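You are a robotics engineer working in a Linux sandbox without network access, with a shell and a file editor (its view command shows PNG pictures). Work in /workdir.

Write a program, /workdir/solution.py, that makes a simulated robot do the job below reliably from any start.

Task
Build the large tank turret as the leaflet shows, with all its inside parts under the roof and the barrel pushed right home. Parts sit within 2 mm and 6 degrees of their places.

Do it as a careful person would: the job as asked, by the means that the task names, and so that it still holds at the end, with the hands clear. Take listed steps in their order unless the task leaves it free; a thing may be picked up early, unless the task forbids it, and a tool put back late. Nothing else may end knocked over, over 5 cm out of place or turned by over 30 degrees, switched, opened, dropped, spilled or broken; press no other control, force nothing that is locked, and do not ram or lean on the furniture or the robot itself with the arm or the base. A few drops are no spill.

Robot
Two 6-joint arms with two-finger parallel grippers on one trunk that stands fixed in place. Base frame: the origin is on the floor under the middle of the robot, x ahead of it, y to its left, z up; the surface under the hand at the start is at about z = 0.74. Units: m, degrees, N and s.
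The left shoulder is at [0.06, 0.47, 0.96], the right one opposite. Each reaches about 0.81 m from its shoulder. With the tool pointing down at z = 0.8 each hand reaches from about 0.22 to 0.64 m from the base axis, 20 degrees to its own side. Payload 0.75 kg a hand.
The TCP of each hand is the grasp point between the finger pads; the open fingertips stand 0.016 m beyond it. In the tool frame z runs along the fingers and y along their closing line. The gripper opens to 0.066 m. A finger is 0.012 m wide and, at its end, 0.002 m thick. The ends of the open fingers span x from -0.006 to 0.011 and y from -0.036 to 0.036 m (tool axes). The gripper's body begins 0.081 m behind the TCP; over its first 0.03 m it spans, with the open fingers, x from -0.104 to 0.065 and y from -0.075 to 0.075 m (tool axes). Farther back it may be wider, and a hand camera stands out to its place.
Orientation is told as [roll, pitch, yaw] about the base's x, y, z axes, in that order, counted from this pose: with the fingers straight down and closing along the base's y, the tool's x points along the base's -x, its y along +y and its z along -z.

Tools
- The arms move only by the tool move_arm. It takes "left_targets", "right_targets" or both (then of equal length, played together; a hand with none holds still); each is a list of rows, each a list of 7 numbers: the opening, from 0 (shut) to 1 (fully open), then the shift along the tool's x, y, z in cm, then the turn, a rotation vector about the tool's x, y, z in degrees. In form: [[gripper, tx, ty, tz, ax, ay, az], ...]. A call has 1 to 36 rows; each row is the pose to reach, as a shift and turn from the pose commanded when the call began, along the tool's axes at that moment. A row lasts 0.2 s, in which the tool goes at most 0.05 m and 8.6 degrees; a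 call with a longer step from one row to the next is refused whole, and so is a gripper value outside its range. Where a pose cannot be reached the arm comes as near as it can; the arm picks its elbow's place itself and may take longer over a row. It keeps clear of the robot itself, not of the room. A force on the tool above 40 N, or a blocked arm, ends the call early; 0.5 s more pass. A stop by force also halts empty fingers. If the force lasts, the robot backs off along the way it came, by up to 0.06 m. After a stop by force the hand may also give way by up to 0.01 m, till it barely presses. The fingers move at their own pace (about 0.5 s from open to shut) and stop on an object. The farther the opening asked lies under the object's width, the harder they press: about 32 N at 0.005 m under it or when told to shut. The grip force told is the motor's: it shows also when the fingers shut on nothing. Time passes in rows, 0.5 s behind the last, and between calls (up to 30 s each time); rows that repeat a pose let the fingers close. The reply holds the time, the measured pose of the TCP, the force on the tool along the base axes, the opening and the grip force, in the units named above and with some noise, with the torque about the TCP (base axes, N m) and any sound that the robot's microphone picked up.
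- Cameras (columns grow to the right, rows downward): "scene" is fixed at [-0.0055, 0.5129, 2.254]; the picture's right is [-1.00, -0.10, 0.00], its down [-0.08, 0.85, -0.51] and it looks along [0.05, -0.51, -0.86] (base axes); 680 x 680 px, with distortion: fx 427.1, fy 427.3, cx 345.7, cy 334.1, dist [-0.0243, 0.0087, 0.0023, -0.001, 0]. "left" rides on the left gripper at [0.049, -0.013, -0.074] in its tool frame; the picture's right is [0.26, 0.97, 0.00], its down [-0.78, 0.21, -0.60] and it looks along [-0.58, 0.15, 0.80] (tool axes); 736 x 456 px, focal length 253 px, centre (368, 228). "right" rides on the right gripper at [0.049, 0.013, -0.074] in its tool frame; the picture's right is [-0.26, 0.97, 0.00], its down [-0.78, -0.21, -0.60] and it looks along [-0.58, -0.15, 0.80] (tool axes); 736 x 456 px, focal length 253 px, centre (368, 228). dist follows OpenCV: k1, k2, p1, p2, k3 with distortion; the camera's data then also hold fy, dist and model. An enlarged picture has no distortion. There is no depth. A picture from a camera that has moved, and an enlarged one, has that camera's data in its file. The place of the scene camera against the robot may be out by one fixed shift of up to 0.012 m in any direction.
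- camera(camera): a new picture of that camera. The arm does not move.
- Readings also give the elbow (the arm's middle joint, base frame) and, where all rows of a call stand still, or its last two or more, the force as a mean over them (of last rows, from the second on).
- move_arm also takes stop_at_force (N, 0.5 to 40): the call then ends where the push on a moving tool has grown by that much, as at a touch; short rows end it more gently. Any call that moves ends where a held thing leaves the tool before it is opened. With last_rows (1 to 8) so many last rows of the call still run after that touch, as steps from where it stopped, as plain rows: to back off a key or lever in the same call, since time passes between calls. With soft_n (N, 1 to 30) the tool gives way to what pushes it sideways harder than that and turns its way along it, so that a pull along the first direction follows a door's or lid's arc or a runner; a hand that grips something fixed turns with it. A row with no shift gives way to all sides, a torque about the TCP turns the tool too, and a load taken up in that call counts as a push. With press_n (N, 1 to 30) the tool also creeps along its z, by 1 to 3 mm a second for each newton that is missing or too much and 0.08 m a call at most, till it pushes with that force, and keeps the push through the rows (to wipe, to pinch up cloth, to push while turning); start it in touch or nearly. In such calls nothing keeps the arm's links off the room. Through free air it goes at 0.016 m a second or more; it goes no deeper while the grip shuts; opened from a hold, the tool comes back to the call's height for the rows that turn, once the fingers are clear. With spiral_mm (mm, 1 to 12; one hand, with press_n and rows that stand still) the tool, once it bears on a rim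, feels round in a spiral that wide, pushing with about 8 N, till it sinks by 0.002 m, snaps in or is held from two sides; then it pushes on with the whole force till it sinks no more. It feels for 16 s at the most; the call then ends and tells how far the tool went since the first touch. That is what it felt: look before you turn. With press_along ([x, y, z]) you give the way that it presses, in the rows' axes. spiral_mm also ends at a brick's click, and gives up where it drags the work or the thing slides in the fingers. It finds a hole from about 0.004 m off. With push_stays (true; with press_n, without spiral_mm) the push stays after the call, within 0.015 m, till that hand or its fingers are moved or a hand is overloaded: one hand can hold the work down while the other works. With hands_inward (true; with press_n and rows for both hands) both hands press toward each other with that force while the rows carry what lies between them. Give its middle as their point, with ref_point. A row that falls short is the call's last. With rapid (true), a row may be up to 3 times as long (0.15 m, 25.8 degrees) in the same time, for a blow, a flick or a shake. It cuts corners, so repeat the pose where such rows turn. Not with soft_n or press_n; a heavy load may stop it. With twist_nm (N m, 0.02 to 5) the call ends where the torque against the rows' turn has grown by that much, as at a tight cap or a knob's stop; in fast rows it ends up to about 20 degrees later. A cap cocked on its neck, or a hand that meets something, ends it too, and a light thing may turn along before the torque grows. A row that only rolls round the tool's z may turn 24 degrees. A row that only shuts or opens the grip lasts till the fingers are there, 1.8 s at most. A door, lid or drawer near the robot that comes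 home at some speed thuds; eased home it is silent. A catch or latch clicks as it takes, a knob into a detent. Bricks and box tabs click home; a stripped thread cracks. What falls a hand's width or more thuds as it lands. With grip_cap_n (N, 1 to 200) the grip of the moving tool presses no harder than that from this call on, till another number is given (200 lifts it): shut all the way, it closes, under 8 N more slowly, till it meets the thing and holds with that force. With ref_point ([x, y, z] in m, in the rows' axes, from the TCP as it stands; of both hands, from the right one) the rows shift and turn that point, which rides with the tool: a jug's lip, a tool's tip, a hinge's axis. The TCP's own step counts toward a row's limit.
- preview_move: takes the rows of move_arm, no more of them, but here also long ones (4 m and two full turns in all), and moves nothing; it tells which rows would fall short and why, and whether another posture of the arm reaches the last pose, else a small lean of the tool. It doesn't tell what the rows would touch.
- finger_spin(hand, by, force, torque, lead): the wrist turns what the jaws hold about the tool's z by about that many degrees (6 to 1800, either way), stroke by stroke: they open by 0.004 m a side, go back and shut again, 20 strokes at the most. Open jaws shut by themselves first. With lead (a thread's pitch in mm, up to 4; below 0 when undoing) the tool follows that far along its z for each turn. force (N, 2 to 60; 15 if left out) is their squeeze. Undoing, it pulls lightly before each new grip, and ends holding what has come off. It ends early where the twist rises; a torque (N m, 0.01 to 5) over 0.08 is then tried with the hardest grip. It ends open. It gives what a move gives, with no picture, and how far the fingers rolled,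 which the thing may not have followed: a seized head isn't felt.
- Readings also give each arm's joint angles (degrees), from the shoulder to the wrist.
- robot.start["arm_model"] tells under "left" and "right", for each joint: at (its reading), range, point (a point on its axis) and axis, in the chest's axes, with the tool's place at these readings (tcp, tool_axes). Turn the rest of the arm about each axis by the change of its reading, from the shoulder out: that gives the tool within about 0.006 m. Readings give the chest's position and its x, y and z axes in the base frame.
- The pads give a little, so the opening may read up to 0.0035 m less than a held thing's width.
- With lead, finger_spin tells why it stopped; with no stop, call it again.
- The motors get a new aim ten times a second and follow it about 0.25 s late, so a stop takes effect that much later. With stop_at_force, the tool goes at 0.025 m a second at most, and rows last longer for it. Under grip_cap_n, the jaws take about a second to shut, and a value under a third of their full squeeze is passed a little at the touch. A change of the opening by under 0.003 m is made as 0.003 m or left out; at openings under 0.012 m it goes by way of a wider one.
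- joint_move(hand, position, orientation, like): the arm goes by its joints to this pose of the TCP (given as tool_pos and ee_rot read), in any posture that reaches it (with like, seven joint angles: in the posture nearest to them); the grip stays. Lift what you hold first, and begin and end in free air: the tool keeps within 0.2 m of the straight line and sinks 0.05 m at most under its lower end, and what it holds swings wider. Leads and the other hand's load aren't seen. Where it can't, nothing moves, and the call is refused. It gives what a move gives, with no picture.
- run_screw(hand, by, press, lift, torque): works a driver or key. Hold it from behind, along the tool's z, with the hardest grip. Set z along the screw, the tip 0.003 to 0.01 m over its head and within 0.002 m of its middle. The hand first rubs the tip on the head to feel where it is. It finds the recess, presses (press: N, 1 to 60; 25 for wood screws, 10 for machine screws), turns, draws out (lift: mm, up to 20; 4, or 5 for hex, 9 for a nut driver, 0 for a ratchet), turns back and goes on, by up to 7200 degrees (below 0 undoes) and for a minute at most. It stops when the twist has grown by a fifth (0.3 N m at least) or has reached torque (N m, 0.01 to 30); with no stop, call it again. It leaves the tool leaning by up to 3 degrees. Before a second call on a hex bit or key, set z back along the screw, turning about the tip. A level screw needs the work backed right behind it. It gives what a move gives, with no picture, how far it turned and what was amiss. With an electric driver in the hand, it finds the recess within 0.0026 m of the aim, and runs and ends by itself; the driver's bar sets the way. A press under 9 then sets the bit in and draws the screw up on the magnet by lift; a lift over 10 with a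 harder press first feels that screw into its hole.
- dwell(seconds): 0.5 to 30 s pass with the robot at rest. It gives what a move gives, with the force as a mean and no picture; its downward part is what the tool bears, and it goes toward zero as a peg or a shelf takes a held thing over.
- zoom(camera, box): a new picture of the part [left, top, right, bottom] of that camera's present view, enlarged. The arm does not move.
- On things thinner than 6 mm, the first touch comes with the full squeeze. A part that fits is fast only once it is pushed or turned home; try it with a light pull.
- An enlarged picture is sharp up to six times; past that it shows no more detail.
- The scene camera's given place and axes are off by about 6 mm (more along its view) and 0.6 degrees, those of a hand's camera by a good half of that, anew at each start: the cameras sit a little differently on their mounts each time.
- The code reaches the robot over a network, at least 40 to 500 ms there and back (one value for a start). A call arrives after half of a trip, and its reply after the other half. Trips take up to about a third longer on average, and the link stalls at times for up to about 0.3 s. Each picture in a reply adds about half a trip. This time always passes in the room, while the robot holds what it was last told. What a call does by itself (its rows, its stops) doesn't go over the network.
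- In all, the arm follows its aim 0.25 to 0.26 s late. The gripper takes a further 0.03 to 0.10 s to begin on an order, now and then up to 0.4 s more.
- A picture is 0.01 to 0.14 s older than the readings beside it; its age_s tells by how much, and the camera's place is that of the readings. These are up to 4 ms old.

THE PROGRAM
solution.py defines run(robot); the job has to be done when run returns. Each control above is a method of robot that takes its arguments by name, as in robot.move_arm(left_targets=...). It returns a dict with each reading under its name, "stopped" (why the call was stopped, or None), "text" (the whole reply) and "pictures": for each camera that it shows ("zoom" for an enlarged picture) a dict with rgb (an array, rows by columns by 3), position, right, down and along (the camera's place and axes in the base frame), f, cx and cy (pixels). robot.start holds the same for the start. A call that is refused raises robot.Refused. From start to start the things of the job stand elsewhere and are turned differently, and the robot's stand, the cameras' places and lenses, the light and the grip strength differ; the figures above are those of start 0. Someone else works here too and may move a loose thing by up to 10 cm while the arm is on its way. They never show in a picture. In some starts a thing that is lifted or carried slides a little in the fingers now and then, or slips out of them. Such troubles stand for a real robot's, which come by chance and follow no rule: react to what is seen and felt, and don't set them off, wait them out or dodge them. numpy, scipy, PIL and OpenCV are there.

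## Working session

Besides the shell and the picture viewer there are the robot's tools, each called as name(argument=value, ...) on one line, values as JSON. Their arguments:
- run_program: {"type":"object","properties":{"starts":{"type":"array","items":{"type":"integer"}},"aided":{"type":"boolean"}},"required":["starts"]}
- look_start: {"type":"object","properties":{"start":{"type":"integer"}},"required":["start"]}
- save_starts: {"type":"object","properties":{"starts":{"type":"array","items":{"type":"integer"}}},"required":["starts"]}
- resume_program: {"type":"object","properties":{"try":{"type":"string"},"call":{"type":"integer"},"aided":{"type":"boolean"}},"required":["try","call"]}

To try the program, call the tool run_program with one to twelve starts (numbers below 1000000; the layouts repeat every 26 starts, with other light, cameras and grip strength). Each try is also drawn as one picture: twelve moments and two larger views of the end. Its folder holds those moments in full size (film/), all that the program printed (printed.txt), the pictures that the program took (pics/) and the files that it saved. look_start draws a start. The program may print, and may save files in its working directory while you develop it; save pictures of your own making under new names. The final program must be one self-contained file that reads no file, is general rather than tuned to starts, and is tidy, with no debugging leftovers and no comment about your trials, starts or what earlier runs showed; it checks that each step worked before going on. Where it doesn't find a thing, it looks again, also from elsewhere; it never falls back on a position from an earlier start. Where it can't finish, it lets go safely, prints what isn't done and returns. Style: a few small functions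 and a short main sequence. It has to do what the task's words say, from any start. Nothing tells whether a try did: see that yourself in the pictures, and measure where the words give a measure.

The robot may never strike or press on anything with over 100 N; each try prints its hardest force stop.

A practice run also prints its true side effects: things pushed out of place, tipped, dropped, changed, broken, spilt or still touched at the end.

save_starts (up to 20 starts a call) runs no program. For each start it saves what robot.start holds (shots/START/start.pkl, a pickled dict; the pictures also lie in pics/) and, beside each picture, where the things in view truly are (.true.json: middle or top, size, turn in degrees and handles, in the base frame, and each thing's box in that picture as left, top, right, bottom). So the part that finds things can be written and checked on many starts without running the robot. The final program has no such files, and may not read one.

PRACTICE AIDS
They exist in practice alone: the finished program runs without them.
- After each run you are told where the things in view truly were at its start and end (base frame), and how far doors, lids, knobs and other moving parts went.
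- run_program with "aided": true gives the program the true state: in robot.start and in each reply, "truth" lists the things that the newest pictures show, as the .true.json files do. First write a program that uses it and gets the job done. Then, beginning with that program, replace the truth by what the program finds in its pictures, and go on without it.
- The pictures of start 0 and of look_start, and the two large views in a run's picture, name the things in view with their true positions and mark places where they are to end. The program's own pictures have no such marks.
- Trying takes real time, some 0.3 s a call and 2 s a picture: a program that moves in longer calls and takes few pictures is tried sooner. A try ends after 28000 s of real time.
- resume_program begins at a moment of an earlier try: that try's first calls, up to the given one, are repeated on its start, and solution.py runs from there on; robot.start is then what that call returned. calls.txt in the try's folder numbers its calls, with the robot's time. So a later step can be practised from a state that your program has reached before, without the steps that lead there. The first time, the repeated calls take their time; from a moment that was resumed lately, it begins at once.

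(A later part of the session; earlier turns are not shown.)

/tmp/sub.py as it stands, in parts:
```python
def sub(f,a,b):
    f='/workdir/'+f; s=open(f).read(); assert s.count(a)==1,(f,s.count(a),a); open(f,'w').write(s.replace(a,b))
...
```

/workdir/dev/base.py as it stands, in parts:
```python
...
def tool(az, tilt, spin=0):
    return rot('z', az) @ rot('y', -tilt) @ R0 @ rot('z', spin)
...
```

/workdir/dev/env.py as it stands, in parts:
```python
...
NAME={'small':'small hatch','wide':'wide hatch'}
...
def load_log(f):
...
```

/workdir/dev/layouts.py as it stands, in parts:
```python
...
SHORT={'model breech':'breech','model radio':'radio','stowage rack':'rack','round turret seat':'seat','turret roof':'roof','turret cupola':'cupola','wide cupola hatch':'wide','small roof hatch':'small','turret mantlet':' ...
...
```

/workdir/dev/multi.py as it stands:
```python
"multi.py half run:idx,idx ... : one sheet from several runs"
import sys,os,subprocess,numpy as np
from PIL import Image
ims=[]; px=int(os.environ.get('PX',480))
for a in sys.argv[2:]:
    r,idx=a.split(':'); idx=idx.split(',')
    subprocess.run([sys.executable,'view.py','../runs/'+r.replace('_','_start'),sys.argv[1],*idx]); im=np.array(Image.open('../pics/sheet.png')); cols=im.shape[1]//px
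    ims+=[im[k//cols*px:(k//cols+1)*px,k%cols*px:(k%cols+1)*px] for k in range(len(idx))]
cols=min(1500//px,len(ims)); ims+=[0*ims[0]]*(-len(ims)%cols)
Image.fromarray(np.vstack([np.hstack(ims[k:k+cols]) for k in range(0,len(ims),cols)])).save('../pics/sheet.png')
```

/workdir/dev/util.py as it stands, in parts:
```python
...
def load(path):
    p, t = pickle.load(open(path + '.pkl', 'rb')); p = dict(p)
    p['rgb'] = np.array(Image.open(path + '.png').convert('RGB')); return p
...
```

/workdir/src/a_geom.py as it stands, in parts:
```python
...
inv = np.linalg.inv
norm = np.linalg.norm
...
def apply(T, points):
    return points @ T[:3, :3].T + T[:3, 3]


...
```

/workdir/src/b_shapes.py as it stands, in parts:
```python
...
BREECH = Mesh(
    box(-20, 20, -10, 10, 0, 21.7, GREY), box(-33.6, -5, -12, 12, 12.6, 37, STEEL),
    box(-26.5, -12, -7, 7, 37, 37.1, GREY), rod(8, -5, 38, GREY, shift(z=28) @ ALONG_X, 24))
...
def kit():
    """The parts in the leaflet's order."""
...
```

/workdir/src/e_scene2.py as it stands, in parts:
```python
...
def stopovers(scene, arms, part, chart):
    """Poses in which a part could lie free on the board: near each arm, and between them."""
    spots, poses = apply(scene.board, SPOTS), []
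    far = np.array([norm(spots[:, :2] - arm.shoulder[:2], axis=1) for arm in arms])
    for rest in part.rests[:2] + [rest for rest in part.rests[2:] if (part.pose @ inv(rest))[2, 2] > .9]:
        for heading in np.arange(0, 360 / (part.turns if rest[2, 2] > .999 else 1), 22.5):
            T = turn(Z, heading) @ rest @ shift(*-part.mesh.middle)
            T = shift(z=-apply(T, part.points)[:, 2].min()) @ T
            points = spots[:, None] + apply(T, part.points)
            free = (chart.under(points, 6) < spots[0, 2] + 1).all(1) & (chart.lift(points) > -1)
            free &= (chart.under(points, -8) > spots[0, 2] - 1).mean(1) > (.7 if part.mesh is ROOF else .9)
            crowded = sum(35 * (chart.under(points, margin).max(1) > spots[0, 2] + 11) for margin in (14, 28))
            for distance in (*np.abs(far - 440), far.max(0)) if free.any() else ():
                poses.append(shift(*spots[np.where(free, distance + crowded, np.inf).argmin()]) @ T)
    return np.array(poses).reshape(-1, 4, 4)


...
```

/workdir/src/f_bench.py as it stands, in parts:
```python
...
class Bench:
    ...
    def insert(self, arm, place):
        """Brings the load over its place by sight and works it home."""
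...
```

View /workdir/pics/sheet.png

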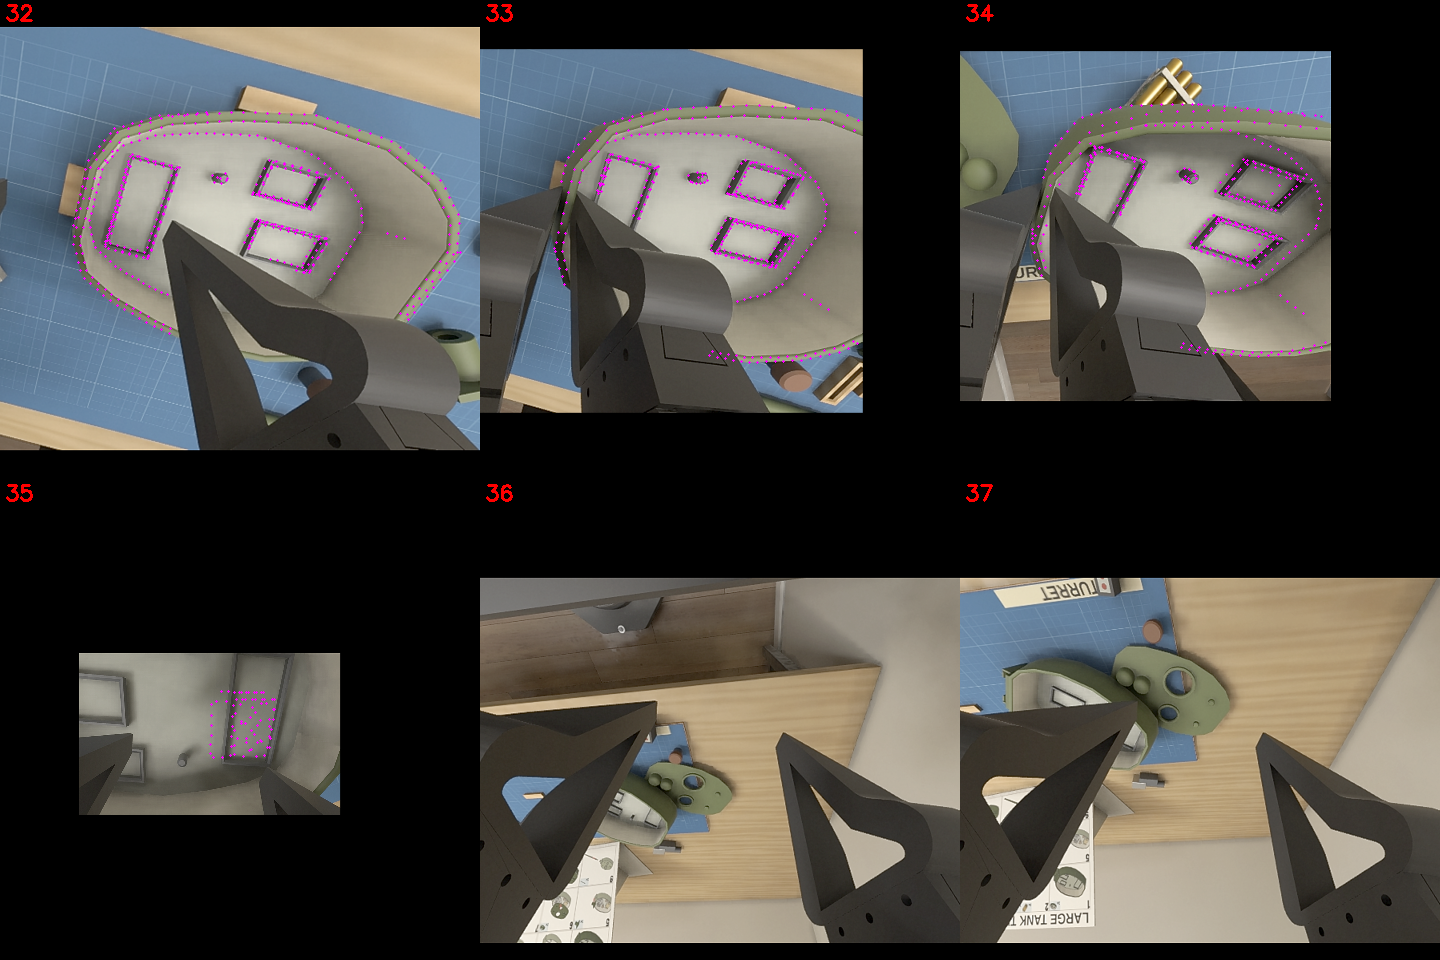

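```bash
cd /workdir/dev; cat > t_truth.py <<'EOF'
from env import *
run=sys.argv[1].replace('_','_start'); arms,pics,notes,B=load_log('../runs/'+run)
for i in range(int(sys.argv[2]),int(sys.argv[3])+1):
    p=pics[i]; print(i,p.arm.side,'tool',p.tool[:3,3].round(),p.tool[:3,2],[(n,(np.array(x['centre'])*1000).round().tolist(),x['yaw'],x['tilt']) for n,x in p.truth if n in sys.argv[4:]])
    for w,k,j in notes:
        if j==i and w in('sight','watch','check','pick'): T=k['T']; print('    ',w,k.get('part',''),'T',T[:3,3].round(1),'z',T[:3,2],'x',T[:3,0],round(k['score'],2))
EOF
python3 t_truth.py 045_152 31 35 shell rack; python3 t_truth.py 045_126 31 35 shell rack; PX=720 python3 multi.py 110 045_152:34
```

```text
31 left tool [392. 332. 794.] [-0.16 -0.   -0.99] [('rack', [516.0, 230.0, 763.0], -135.0, 0), ('shell', [540.0, -1.0, 773.0], -90.0, 0)]
     sight seat T [388.1 332.6 760.7] z [-0.  0.  1.] x [1. 0. 0.] 0.43
32 left tool [537.  87. 839.] [ 0.28  0.15 -0.95] [('rack', [455.0, 168.0, 763.0], -135.0, 0), ('shell', [540.0, -1.0, 773.0], -90.0, 0)]
     pick shell T [543.4   8.6 747.7] z [-0.02 -0.01  1.  ] x [ 0.01 -1.   -0.01] 0.57
33 left tool [534.  95. 807.] [ 0.29  0.17 -0.94] [('rack', [455.0, 168.0, 763.0], -135.0, 0), ('shell', [538.0, 2.0, 780.0], -90.0, 4)]
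     sight shell T [540.3  12.8 754.7] z [-0.01 -0.07  1.  ] x [ 0.01 -1.   -0.07] 0.54
34 left tool [416. 233. 812.] [ 0.31 -0.02 -0.95] [('rack', [458.0, 165.0, 763.0], -136.0, 1), ('shell', [387.0, 144.0, 799.0], -113.0, 15)]
     sight shell T [393.8 147.7 772.1] z [-0.14  0.09  0.99] x [-0.37 -0.93  0.03] 0.36
35 left tool [515. 228. 827.] [-0.02  0.01 -1.  ] [('rack', [551.0, 182.0, 763.0], -173.0, 0), ('shell', [479.0, 213.0, 794.0], -126.0, 11)]
     pick rack T [508.  241.5 776.5] z [0.49 0.87 0.09] x [-0.86  0.5  -0.09] 0.11
31 left tool [392. 334. 794.] [-0.16 -0.01 -0.99] [('rack', [516.0, 229.0, 763.0], -136.0, 0), ('shell', [540.0, -1.0, 773.0], -90.0, 0)]
     sight seat T [387.3 333.5 759.9] z [-0.01  0.    1.  ] x [1.   0.01 0.01] 0.41
32 left tool [535.  88. 839.] [ 0.27  0.18 -0.95] [('rack', [516.0, 229.0, 763.0], -136.0, 0), ('shell', [540.0, -1.0, 773.0], -90.0, 0)]
     pick shell T [543.2   9.5 747.4] z [-0.01 -0.01  1.  ] x [ 0.01 -1.   -0.01] 0.54
33 left tool [534.  94. 803.] [ 0.28  0.16 -0.95] [('rack', [515.0, 230.0, 763.0], -136.0, 0), ('shell', [539.0, -1.0, 780.0], -90.0, 4)]
     sight shell T [542.2  10.8 756.8] z [-0.04  0.    1.  ] x [-0. -1.  0.] 0.3
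34 left tool [410. 234. 807.] [ 0.29  0.07 -0.96] [('rack', [515.0, 230.0, 763.0], -136.0, 0), ('shell', [383.0, 145.0, 782.0], -110.0, 5)]
     sight shell T [388.8 154.7 755.4] z [-0.01 -0.06  1.  ] x [-0.32 -0.94 -0.06] 0.45
35 left tool [519. 230. 833.] [ 0. -0. -1.] [('rack', [515.0, 230.0, 763.0], -136.0, 0), ('shell', [382.0, 146.0, 773.0], -110.0, 0)]
     pick rack T [516.2 233.6 747.9] z [ 0.02 -0.    1.  ] x [ 0.71  0.71 -0.01] 0.5
```

View /workdir/runs/045_start152/film.png

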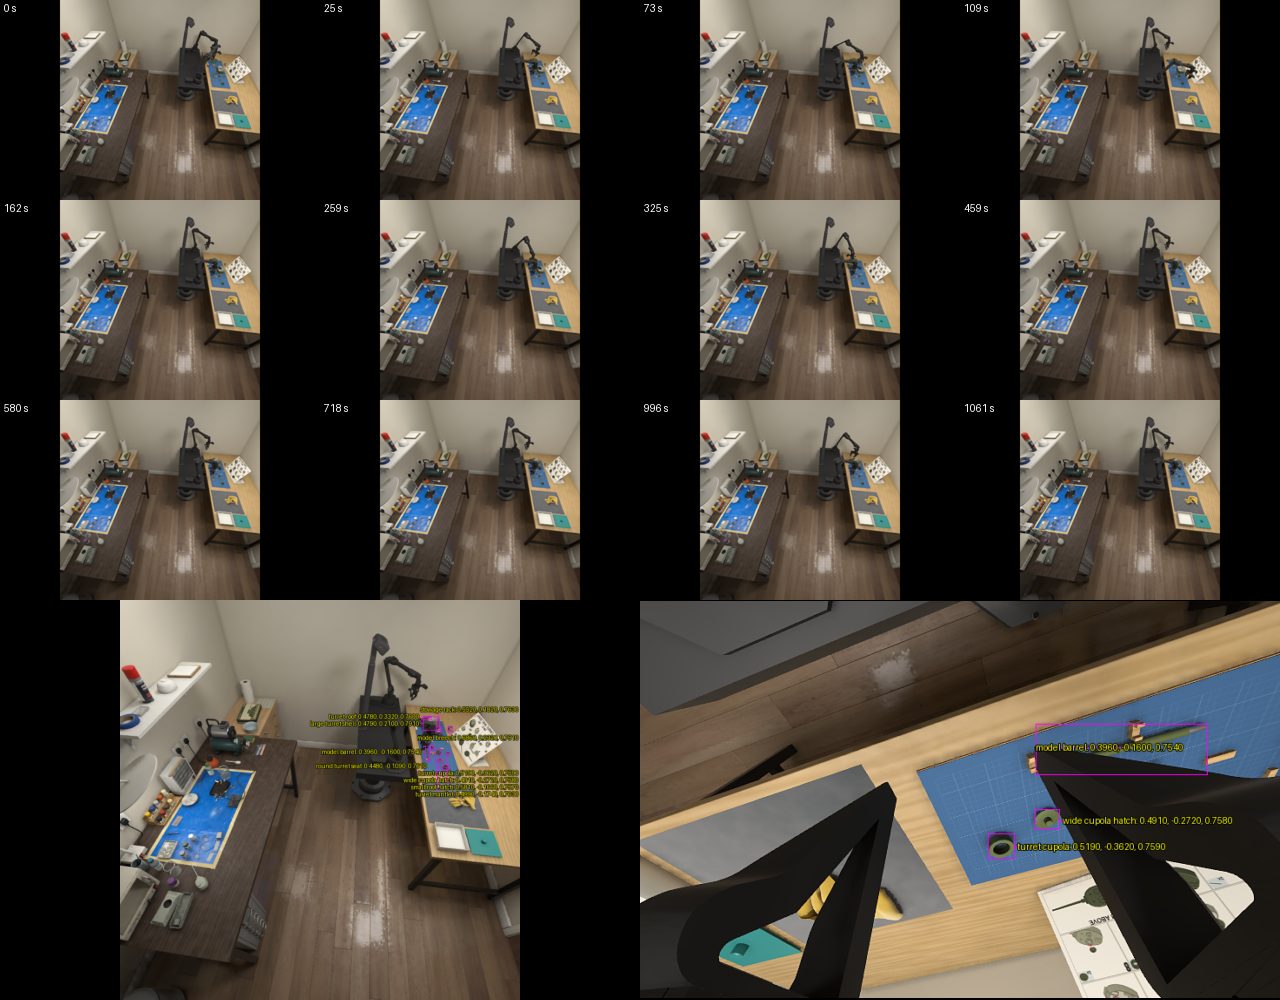

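```bash
cd /workdir/dev; python3 t_truth.py 045_114 78 87 shell mantlet; python3 t_truth.py 045_178 71 78 shell mantlet; PX=370 python3 multi.py 60 045_114:80,81,82,83,84,85,86,121 045_178:71,72,73,74,75,76,77,78
```

```text
78 right tool [ 333. -267.  790.] [ 0.11 -0.08 -0.99] [('mantlet', [340.0, -276.0, 782.0], 141.0, 16), ('shell', [362.0, 196.0, 773.0], -100.0, 0)]
     sight mantlet T [ 357.3 -285.3  767.8] z [-0.22  0.17  0.96] x [-0.76  0.59 -0.27] 0.83
79 right tool [383.   7. 785.] [-0.01  0.13 -0.99] [('mantlet', [383.0, -4.0, 773.0], 89.0, 1), ('shell', [362.0, 196.0, 773.0], -100.0, 0)]
     sight mantlet T [382.9 -16.1 754.9] z [0.01 0.01 1.  ] x [ 0.    1.   -0.01] 0.81
80 left tool [382.  14. 823.] [-0.   -0.27 -0.96] [('mantlet', [385.0, 1.0, 763.0], 90.0, 16), ('shell', [362.0, 196.0, 773.0], -100.0, 0)]
     pick mantlet T [384.9 -16.  747.3] z [-0. -0.  1.] x [0.01 1.   0.  ] 0.32
81 left tool [386.  11. 798.] [-0.   -0.28 -0.96] [('mantlet', [385.0, 0.0, 785.0], 89.0, 17), ('shell', [362.0, 196.0, 773.0], -100.0, 0)]
     sight mantlet T [389.5 -18.9 775.2] z [-0.1   0.05  0.99] x [ 0.02  1.   -0.05] 0.35
82 left tool [343.  79. 831.] [ 0.13  0.21 -0.97] [('mantlet', [346.0, 85.0, 818.0], -98.0, 15), ('shell', [362.0, 196.0, 773.0], -100.0, 0)]
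     sight mantlet T [346.2 107.3 806.4] z [-0.  0.  1.] x [-0.17 -0.99  0.  ] 0.26
     watch  T [363.  202.9 747.8] z [-0.01  0.    1.  ] x [-0.17 -0.98  0.  ] 0.55
83 left tool [344.  81. 816.] [ 0.14  0.21 -0.97] [('mantlet', [347.0, 87.0, 802.0], -98.0, 15), ('shell', [362.0, 196.0, 773.0], -100.0, 0)]
     sight mantlet T [354.2 107.7 791. ] z [-0.19 -0.01  0.98] x [-0.28 -0.96 -0.06] 0.34
     watch  T [362.7 202.8 747.8] z [-0.  0.  1.] x [-0.17 -0.99  0.  ] 0.55
84 left tool [344.  82. 817.] [-0.06  0.19 -0.98] [('mantlet', [344.0, 88.0, 804.0], -95.0, 21), ('shell', [349.0, 200.0, 773.0], -94.0, 0)]
     sight mantlet T [349.4 108.7 792.2] z [-0.01  0.03  1.  ] x [-0.3  -0.95  0.02] 0.31
     watch  T [349.7 207.2 747.8] z [-0.  0.  1.] x [-0.07 -1.    0.  ] 0.59
85 left tool [344.  83. 814.] [-0.11  0.19 -0.98] [('mantlet', [341.0, 90.0, 801.0], -81.0, 23), ('shell', [349.0, 206.0, 773.0], -95.0, 0)]
     sight mantlet T [342.2 111.  789.4] z [-0.  0.  1.] x [-0.07 -1.    0.  ] 0.28
     watch  T [348.8 213.5 747.7] z [-0.  0.  1.] x [-0.08 -1.    0.  ] 0.55
86 left tool [347.  89. 827.] [-0.11  0.2  -0.98] [('mantlet', [335.0, 98.0, 765.0], -77.0, 32), ('shell', [362.0, 216.0, 773.0], -100.0, 0)]
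     watch  T [362.2 222.9 747.8] z [-0.  0.  1.] x [-0.17 -0.99  0.  ] 0.5
     check mantlet T [342.2 134.5 762.4] z [-0.01 -0.07  1.  ] x [-0.1  -0.99 -0.07] 0.31
87 left tool [356. 173. 896.] [ 0. -0. -1.] [('mantlet', [335.0, 98.0, 765.0], -77.0, 32), ('shell', [362.0, 216.0, 773.0], -100.0, 0)]
     watch  T [362.  223.  747.1] z [ 0.01 -0.    1.  ] x [-0.17 -0.98 -0.  ] 0.53
     check mantlet T [344.1 129.7 754.6] z [-0.01 -0.01  1.  ] x [-0.12 -0.99 -0.01] 0.27
71 right tool [ 513. -168.  791.] [-0.1  -0.08 -0.99] [('mantlet', [496.0, -181.0, 782.0], 38.0, 16), ('shell', [387.0, 142.0, 773.0], -111.0, 0)]
     sight mantlet T [ 485.  -191.   767.4] z [0.17 0.21 0.96] x [ 0.76  0.59 -0.26] 0.79
72 right tool [399.   3. 790.] [-0.07  0.14 -0.99] [('mantlet', [395.0, -14.0, 777.0], 90.0, 1), ('shell', [387.0, 142.0, 773.0], -111.0, 0)]
     sight mantlet T [398.6 -25.5 757.3] z [0.01 0.01 1.  ] x [ 0.01  1.   -0.01] 0.76
73 left tool [399.   1. 826.] [-0.   -0.14 -0.99] [('mantlet', [397.0, -10.0, 763.0], 87.0, 16), ('shell', [387.0, 142.0, 773.0], -111.0, 0)]
     pick mantlet T [400.7 -26.9 747.5] z [-0.    0.01  1.  ] x [ 0.04  1.   -0.01] 0.41
74 left tool [402.  -0. 795.] [ 0.   -0.14 -0.99] [('mantlet', [398.0, -19.0, 783.0], 87.0, 18), ('shell', [387.0, 142.0, 773.0], -111.0, 0)]
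     sight mantlet T [396.4 -32.3 762.1] z [0.08 0.22 0.97] x [-0.01  0.98 -0.22] 0.46
75 left tool [346.  41. 843.] [-0.11 -0.02 -0.99] [('mantlet', [347.0, 50.0, 828.0], -115.0, 7), ('shell', [387.0, 142.0, 773.0], -111.0, 0)]
     sight mantlet T [354.7  68.5 807.9] z [ 0.05 -0.12  0.99] x [-0.4  -0.91 -0.09] 0.64
     watch  T [390.7 150.4 747.1] z [-0. -0.  1.] x [-0.36 -0.93 -0.  ] 0.55
76 left tool [348.  37. 830.] [-0.05 -0.15 -0.99] [('mantlet', [349.0, 45.0, 813.0], -112.0, 1), ('shell', [387.0, 143.0, 773.0], -111.0, 0)]
     sight mantlet T [357.3  61.2 791.6] z [-0.01  0.    1.  ] x [-0.35 -0.94  0.  ] 0.58
     watch  T [391.  150.4 747.5] z [-0. -0.  1.] x [-0.36 -0.93 -0.  ] 0.48
77 left tool [347.  36. 829.] [-0.05 -0.15 -0.99] [('mantlet', [349.0, 47.0, 813.0], -112.0, 29), ('shell', [391.0, 150.0, 773.0], -112.0, 0)]
     sight mantlet T [363.4  63.6 787.3] z [-0.23 -0.13  0.97] x [-0.29 -0.94 -0.2 ] 0.45
     watch  T [395.4 158.1 747.2] z [-0. -0.  1.] x [-0.37 -0.93 -0.  ] 0.54
78 left tool [353.  47. 836.] [-0.27 -0.26 -0.93] [('mantlet', [353.0, 55.0, 818.0], -120.0, 20), ('shell', [392.0, 150.0, 773.0], -112.0, 0)]
     sight mantlet T [361.8  67.5 788.4] z [-0.01  0.    1.  ] x [-0.38 -0.93 -0.  ] 0.38
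     watch  T [395.8 157.7 747.3] z [ 0. -0.  1.] x [-0.37 -0.93 -0.  ] 0.39
```

View /workdir/pics/sheet.png

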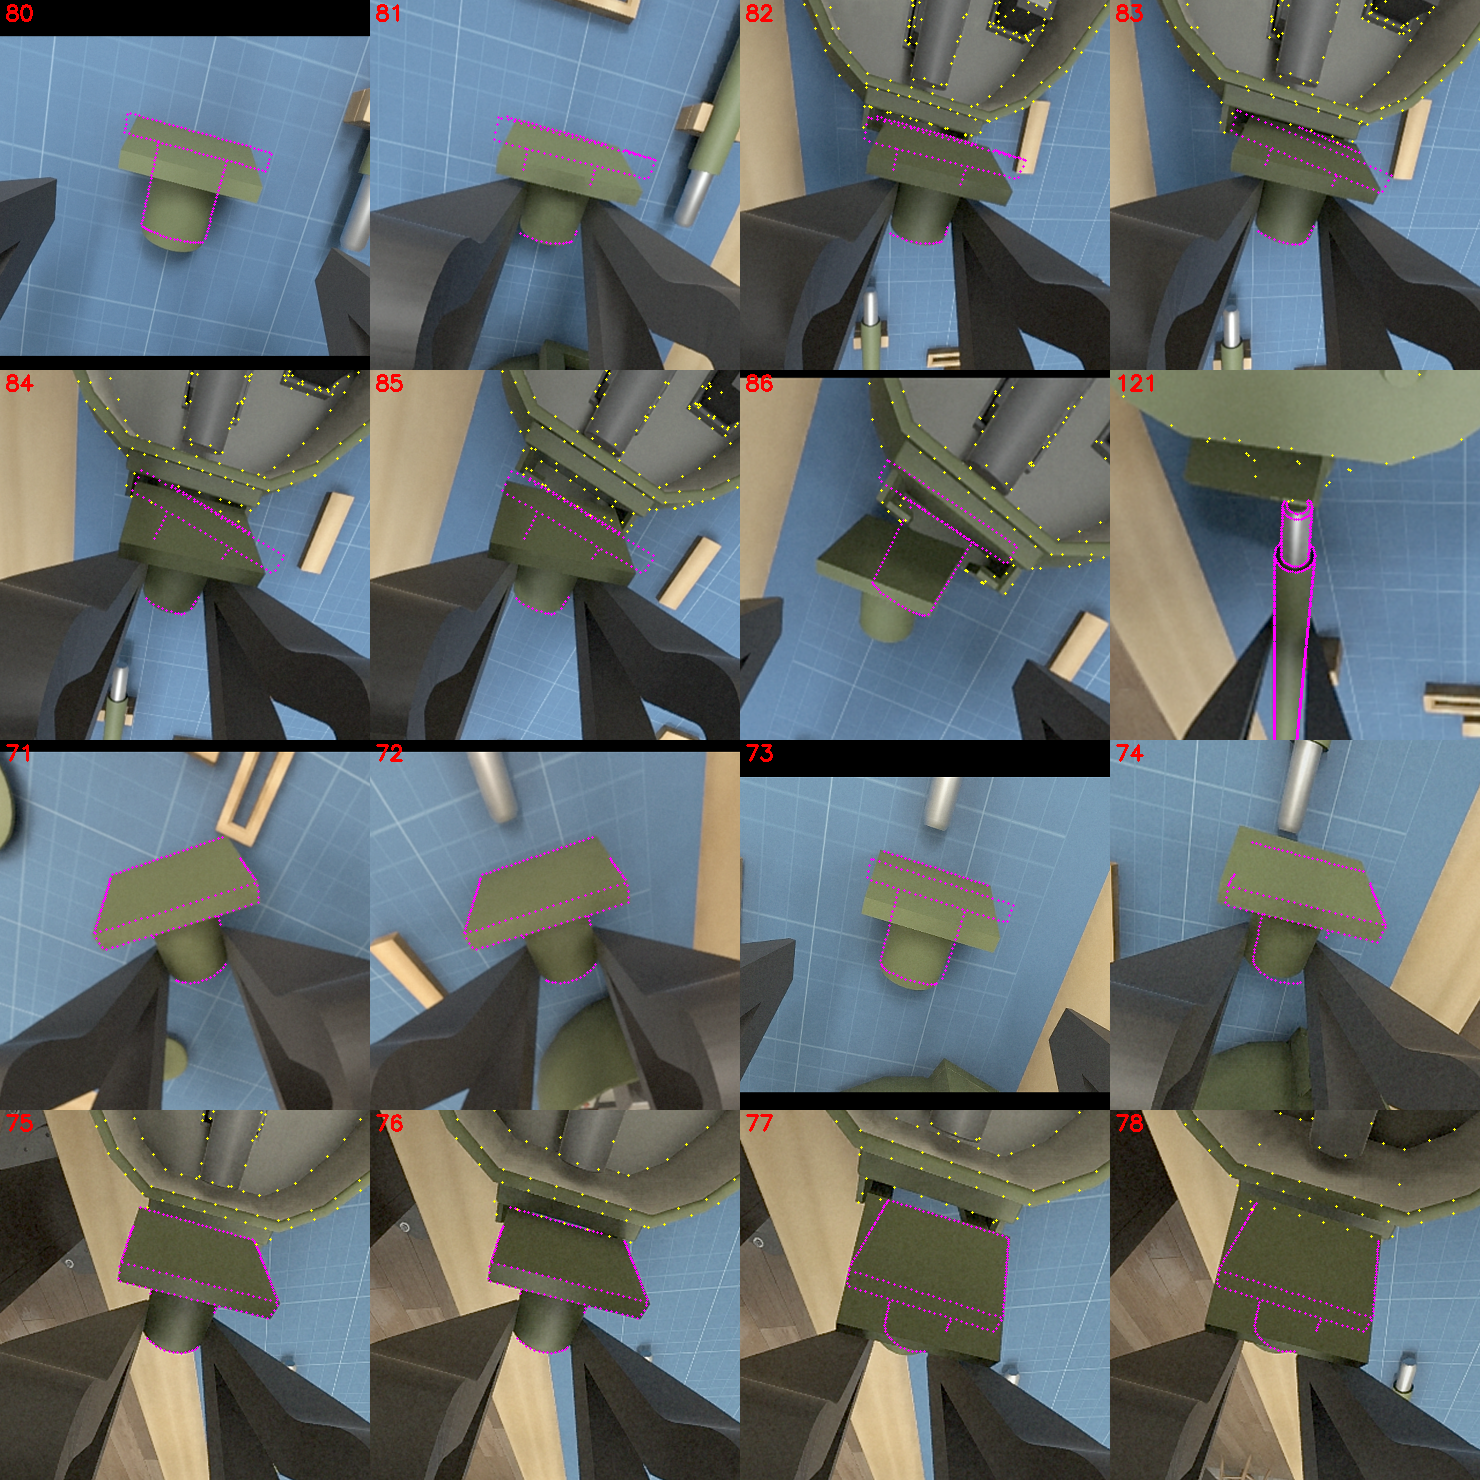

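```bash
cd /workdir; python3 - <<'EOF'
import sys; sys.path.insert(0,'/tmp')
from sub import sub
sub('src/e_scene2.py','''    for rest in part.rests[:2] + [rest for rest in part.rests[2:] if (part.pose @ inv(rest))[2, 2] > .9]:
''','''    for rest in part.rests[:3 if part.mesh is BREECH else 2]:  # the steady ones
''')
EOF
cd dev; cat > mk_notes.py <<'EOF'
"light copies of the logs: notes and truths only"
import pickle,glob,os
for f in sorted(glob.glob('../runs/0[345]*_start*/log.pkl')):
    if int(f.split('/')[2][:3])<35 or os.path.exists(f.replace('log.pkl','notes.pkl')): continue
    L=pickle.load(open(f,'rb'))['log']; n=-1; out=[]; truth=None
    for w,k in L:
        if w=='picture': n+=1; shown=truth
        elif w=='truth': truth=k['things'] if isinstance(k,dict) else k
        elif w not in('follow','nudge'): out.append((w,k,n,shown if n>=0 else None))
    pickle.dump(out,open(f.replace('log.pkl','notes.pkl'),'wb'))
EOF
time python3 mk_notes.py; cat > t_scores.py <<'EOF'
from env import *
import collections
K={p.name:p for p in kit()}; D=collections.defaultdict(list); lags=collections.defaultdict(list)
for f in sorted(glob.glob('../runs/*/notes.pkl')):
    run=f.split('/')[2].replace('start',''); N=pickle.load(open(f,'rb')); part=None
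    for j,(w,k,n,truth) in enumerate(N):
        if w=='pick': part=k['part']
        if w=='push':
            nxt=[x[0] for x in N[j+1:j+6] if x[0] not in('sent','said')]
            if not nxt or nxt[0] not in('push','wiggle','insert'): lags[part].append((round(k['lag'],1),f'{run}:{n}'))
        if w in('sight','pick','check') and truth:
            p=K[k['part']]; T=k['T']; mid=apply(T,p.mesh.middle)
            c=[x for x in truth if NAME.get(SHORT.get(x['name']),SHORT.get(x['name']))==p.name]
            if not c or p.name=='barrel': continue
            x=min(c,key=lambda x:norm(np.array(x['centre'])*1000-mid))
            tilt=np.degrees(np.arccos(np.clip(T[2,2],-1,1))); e=abs(tilt-x['tilt'])
            if p.name=='mantlet': e=min(e,abs(180-tilt-x['tilt']))
            D[w,p.name].append((round(k['score'],2),round(e),f'{run}:{n}'))
for key,v in sorted(D.items()):
    good=[a for a,e,_ in v if e<=6]; bad=[x for x in v if x[1]>6]
    print(*key,len(v),'good q',np.quantile(good,[0,.02,.1,.5]).round(2),'bad',len(bad),' '.join(f'{a}/{e}/{r}' for a,e,r in sorted(bad,reverse=True)[:7]))
for p,v in lags.items(): print('lag',p,len(v),sorted(v,reverse=True)[:6])
EOF
python3 t_scores.py
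```

```text
check breech 101 good q [0.49 0.49 0.52 0.55] bad 0 
check cupola 100 good q [0.19 0.26 0.29 0.4 ] bad 0 
check mantlet 101 good q [0.52 0.58 0.62 0.69] bad 3 0.65/88/039_75:71 0.31/28/045_114:86 0.27/31/045_114:87
check rack 107 good q [0.26 0.27 0.29 0.35] bad 0 
check radio 103 good q [0.6  0.6  0.65 0.72] bad 0 
check roof 99 good q [0.39 0.4  0.42 0.46] bad 0 
check seat 204 good q [0.41 0.46 0.52 0.62] bad 0 
check small hatch 99 good q [0.38 0.39 0.42 0.49] bad 0 
check wide hatch 102 good q [0.35 0.37 0.39 0.47] bad 0 
pick breech 155 good q [0.39 0.44 0.65 0.75] bad 3 0.48/12/043_100:64 0.1/180/036_29:74 0.07/10/035_45:58
pick cupola 207 good q [0.03 0.44 0.55 0.65] bad 6 0.43/12/043_102:88 0.42/171/044_109:146 0.37/176/044_109:147 0.19/10/040_89:88 0.06/10/039_82:118 0.03/92/038_69:82
pick mantlet 203 good q [0.28 0.34 0.5  0.77] bad 11 0.54/71/039_75:67 0.51/10/038_61:60 0.5/8/045_109:85 0.43/72/039_75:64 0.42/15/045_117:63 0.41/15/045_178:73 0.38/73/039_75:63
pick rack 198 good q [0.3  0.36 0.43 0.5 ] bad 4 0.42/13/040_83:38 0.22/90/036_43:35 0.13/94/035_34:35 0.11/85/045_152:35
pick radio 157 good q [0.43 0.49 0.67 0.77] bad 10 0.35/180/039_82:40 0.33/180/044_107:93 0.07/174/035_27:26 0.07/101/040_88:26 0.06/180/045_114:27 0.06/180/036_49:40 0.06/173/036_36:26
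pick roof 124 good q [0.43 0.45 0.49 0.53] bad 0 
pick seat 321 good q [0.05 0.45 0.5  0.61] bad 4 0.12/70/044_126:29 0.05/79/045_120:29 0.03/11/043_93:45 0.02/79/044_105:70
pick shell 122 good q [0.47 0.49 0.53 0.58] bad 0 
pick small hatch 200 good q [0.02 0.57 0.62 0.75] bad 1 0.03/142/036_42:82
pick wide hatch 200 good q [0.6  0.65 0.69 0.76] bad 2 0.07/142/039_81:93 0.03/11/044_122:142
sight breech 403 good q [0.3  0.46 0.52 0.63] bad 4 0.2/10/043_100:57 0.19/10/043_100:56 0.14/24/039_74:59 0.09/21/039_74:60
sight cupola 499 good q [0.22 0.31 0.38 0.56] bad 2 0.31/164/044_109:149 0.26/164/044_109:148
sight mantlet 490 good q [0.25 0.33 0.48 0.66] bad 17 0.73/66/039_75:65 0.61/69/039_75:68 0.56/86/039_75:69 0.52/87/039_75:70 0.47/8/045_117:66 0.45/14/045_178:77 0.45/10/036_42:72
sight rack 490 good q [0.25 0.29 0.33 0.42] bad 3 0.46/8/040_86:37 0.38/9/040_86:38 0.2/9/036_31:39
sight radio 391 good q [0.17 0.3  0.45 0.69] bad 9 0.82/7/035_30:44 0.8/7/035_30:43 0.57/8/044_107:88 0.57/7/044_107:89 0.44/7/035_30:41 0.31/172/044_107:92 0.3/179/044_107:95
sight roof 333 good q [0.37 0.44 0.49 0.57] bad 0 
sight seat 832 good q [0.13 0.28 0.35 0.48] bad 4 0.81/7/045_114:65 0.77/7/044_109:74 0.39/10/039_72:53 0.18/7/043_103:32
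sight shell 229 good q [0.19 0.25 0.3  0.44] bad 0 
sight small hatch 490 good q [0.28 0.34 0.39 0.55] bad 0 
sight wide hatch 496 good q [0.29 0.34 0.45 0.63] bad 0 
lag radio 34 [(np.float64(5.9), '038_60:51'), (np.float64(2.5), '044_107:92'), (np.float64(1.7), '044_107:100'), (np.float64(1.1), '044_107:103'), (np.float64(1.0), '036_49:31'), (np.float64(0.9), '044_107:96')]
lag seat 109 [(np.float64(2.4), '036_38:28'), (np.float64(2.2), '040_90:28'), (np.float64(2.1), '045_116:28'), (np.float64(2.1), '038_64:28'), (np.float64(1.8), '045_178:32'), (np.float64(1.7), '045_116:31')]
lag breech 49 [(np.float64(1.9), '045_178:61'), (np.float64(1.4), '043_102:34'), (np.float64(1.4), '043_100:60'), (np.float64(1.1), '037_50:47'), (np.float64(0.9), '039_72:28'), (np.float64(0.9), '037_52:34')]
lag shell 107 [(np.float64(13.7), '045_152:34'), (np.float64(1.8), '039_78:37'), (np.float64(1.8), '038_66:31'), (np.float64(1.7), '037_53:31'), (np.float64(1.5), '044_126:64'), (np.float64(1.5), '036_44:49')]
lag mantlet 91 [(np.float64(12.6), '045_178:78'), (np.float64(4.9), '040_83:75'), (np.float64(2.3), '039_75:66'), (np.float64(2.1), '036_31:71'), (np.float64(2.0), '040_88:78'), (np.float64(1.9), '045_116:65')]
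lag small hatch 95 [(np.float64(5.8), '040_83:89'), (np.float64(4.5), '038_62:79'), (np.float64(3.2), '040_88:92'), (np.float64(3.1), '045_116:79'), (np.float64(2.7), '035_47:70'), (np.float64(2.5), '045_109:98')]
lag cupola 100 [(np.float64(3.9), '045_116:87'), (np.float64(3.5), '040_90:87'), (np.float64(3.2), '038_64:87'), (np.float64(3.0), '039_81:84'), (np.float64(2.4), '036_38:87'), (np.float64(2.1), '037_57:93')]
lag wide hatch 99 [(np.float64(4.7), '045_116:95'), (np.float64(3.7), '036_38:95'), (np.float64(3.5), '040_90:95'), (np.float64(3.2), '038_68:98'), (np.float64(3.1), '035_34:108'), (np.float64(2.8), '038_64:95')]
lag rack 87 [(np.float64(5.9), '040_86:38'), (np.float64(4.2), '035_34:34'), (np.float64(3.0), '040_82:35'), (np.float64(2.7), '044_126:28'), (np.float64(2.7), '040_83:41'), (np.float64(2.5), '045_115:28')]
lag roof 11 [(np.float64(1.3), '044_105:138'), (np.float64(1.0), '040_91:31'), (np.float64(0.7), '044_109:114'), (np.float64(0.6), '044_106:119'), (np.float64(0.5), '035_39:31'), (np.float64(0.4), '044_113:105')]
lag barrel 16 [(np.float64(2.1), '040_89:123'), (np.float64(2.0), '045_115:106'), (np.float64(1.9), '043_96:103'), (np.float64(1.9), '038_63:106'), (np.float64(1.9), '036_37:108'), (np.float64(0.4), '039_71:34')]
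real	0m6.175s
user	0m3.484s
sys	0m2.505s
```

```bash
cd /workdir/dev; python3 t_truth.py 039_75 62 71 mantlet | cut -c1-170; for r in 034_23 036_49 043_101; do python3 - <<EOF
import pickle,sys
sys.path.insert(0,'.')
from env import *
arms,pics,notes,B=load_log('../runs/$r'.replace('_','_start'))
for w,k,i in notes:
    if w in('pick','check') and k['part']=='mantlet': x=dict(pics[i].truth)['mantlet']; print('$r',w,i,round(k['score'],2),'fit tilt',round(np.degrees(np.arccos(k['T'][2,2]))),'true',x['tilt'],x['centre'])
EOF
done; PX=480 python3 multi.py 45 039_75:63,64,65,67,68,71
```

```text
62 left tool [369. 114. 843.] [-0.05 -0.13 -0.99] [('mantlet', [428.0, -71.0, 763.0], 101.0, 16)]
     watch  T [380.8 142.1 747.9] z [-0. -0.  1.] x [-0.33 -0.94 -0.  ] 0.5
     check breech T [367.4 102.7 752.1] z [-0. -0.  1.] x [-0.33 -0.94 -0.  ] 0.54
63 left tool [422. -60. 824.] [ 0.09 -0.39 -0.91] [('mantlet', [428.0, -71.0, 763.0], 101.0, 16)]
     pick mantlet T [445.4 -76.5 773.7] z [-0.98 -0.21 -0.02] x [-0.18  0.85 -0.5 ] 0.38
64 left tool [394. -50. 830.] [ 0.69 -0.25 -0.67] [('mantlet', [428.0, -71.0, 763.0], 101.0, 16)]
     pick mantlet T [447.3 -76.2 771.4] z [-0.97 -0.22 -0.04] x [-0.19  0.91 -0.37] 0.43
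65 left tool [401. -75. 807.] [ 0.69 -0.15 -0.71] [('mantlet', [427.0, -73.0, 781.0], 101.0, 22)]
     sight mantlet T [445.3 -77.2 789.6] z [-0.99 -0.17  0.03] x [-0.17  0.89 -0.42] 0.73
66 left tool [387. 302. 802.] [ 0.74  0.14 -0.66] [('mantlet', [415.0, 289.0, 774.0], -93.0, 86)]
     sight mantlet T [406.2 315.2 760.3] z [-0.01 -0.27  0.96] x [-0.   -0.96 -0.27] 0.26
67 left tool [405. 285. 821.] [ 0.    0.28 -0.96] [('mantlet', [416.0, 288.0, 763.0], -94.0, 90)]
     pick mantlet T [406.9 316.4 749.6] z [-0.02 -0.32  0.95] x [-0.05 -0.95 -0.32] 0.54
68 left tool [403. 284. 788.] [ 0.01  0.32 -0.95] [('mantlet', [413.0, 288.0, 782.0], -94.0, 89)]
     sight mantlet T [403.5 316.7 766.3] z [ 0.04 -0.34  0.94] x [-0.07 -0.94 -0.34] 0.61
69 left tool [340.  31. 838.] [ 0.04 -0.03 -1.  ] [('mantlet', [349.0, 32.0, 827.0], -110.0, 93)]
     sight mantlet T [347.3  52.4 804.8] z [ 0.01 -0.01  1.  ] x [-0.34 -0.94 -0.01] 0.56
     watch  T [381.1 142.4 747.3] z [-0.  0.  1.] x [-0.33 -0.95  0.  ] 0.52
70 left tool [342.  31. 822.] [ 0.05 -0.05 -1.  ] [('mantlet', [351.0, 33.0, 811.0], -109.0, 93)]
     sight mantlet T [349.4  52.4 788.5] z [0. 0. 1.] x [-0.33 -0.94  0.  ] 0.52
     watch  T [381.1 142.5 747.7] z [-0.  0.  1.] x [-0.33 -0.94  0.  ] 0.53
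71 left tool [339.  32. 837.] [ 0.06 -0.06 -1.  ] [('mantlet', [351.0, 33.0, 776.0], -109.0, 90)]
     watch  T [380.9 142.6 747.2] z [-0.  0.  1.] x [-0.32 -0.95  0.  ] 0.51
     check mantlet T [351.1  53.2 755.7] z [-0.01 -0.03  1.  ] x [-0.32 -0.95 -0.03] 0.65
034_23 pick 63 0.34 fit tilt 17 true 16 [0.428, -0.071, 0.763]
034_23 check 67 0.69 fit tilt 1 true 1 [0.351, 0.034, 0.775]
036_49 pick 79 0.34 fit tilt 16 true 16 [0.428, -0.071, 0.763]
036_49 check 83 0.66 fit tilt 1 true 1 [0.348, 0.033, 0.775]
043_101 pick 63 0.28 fit tilt 16 true 16 [0.428, -0.071, 0.763]
043_101 check 67 0.66 fit tilt 1 true 1 [0.347, 0.037, 0.775]
```

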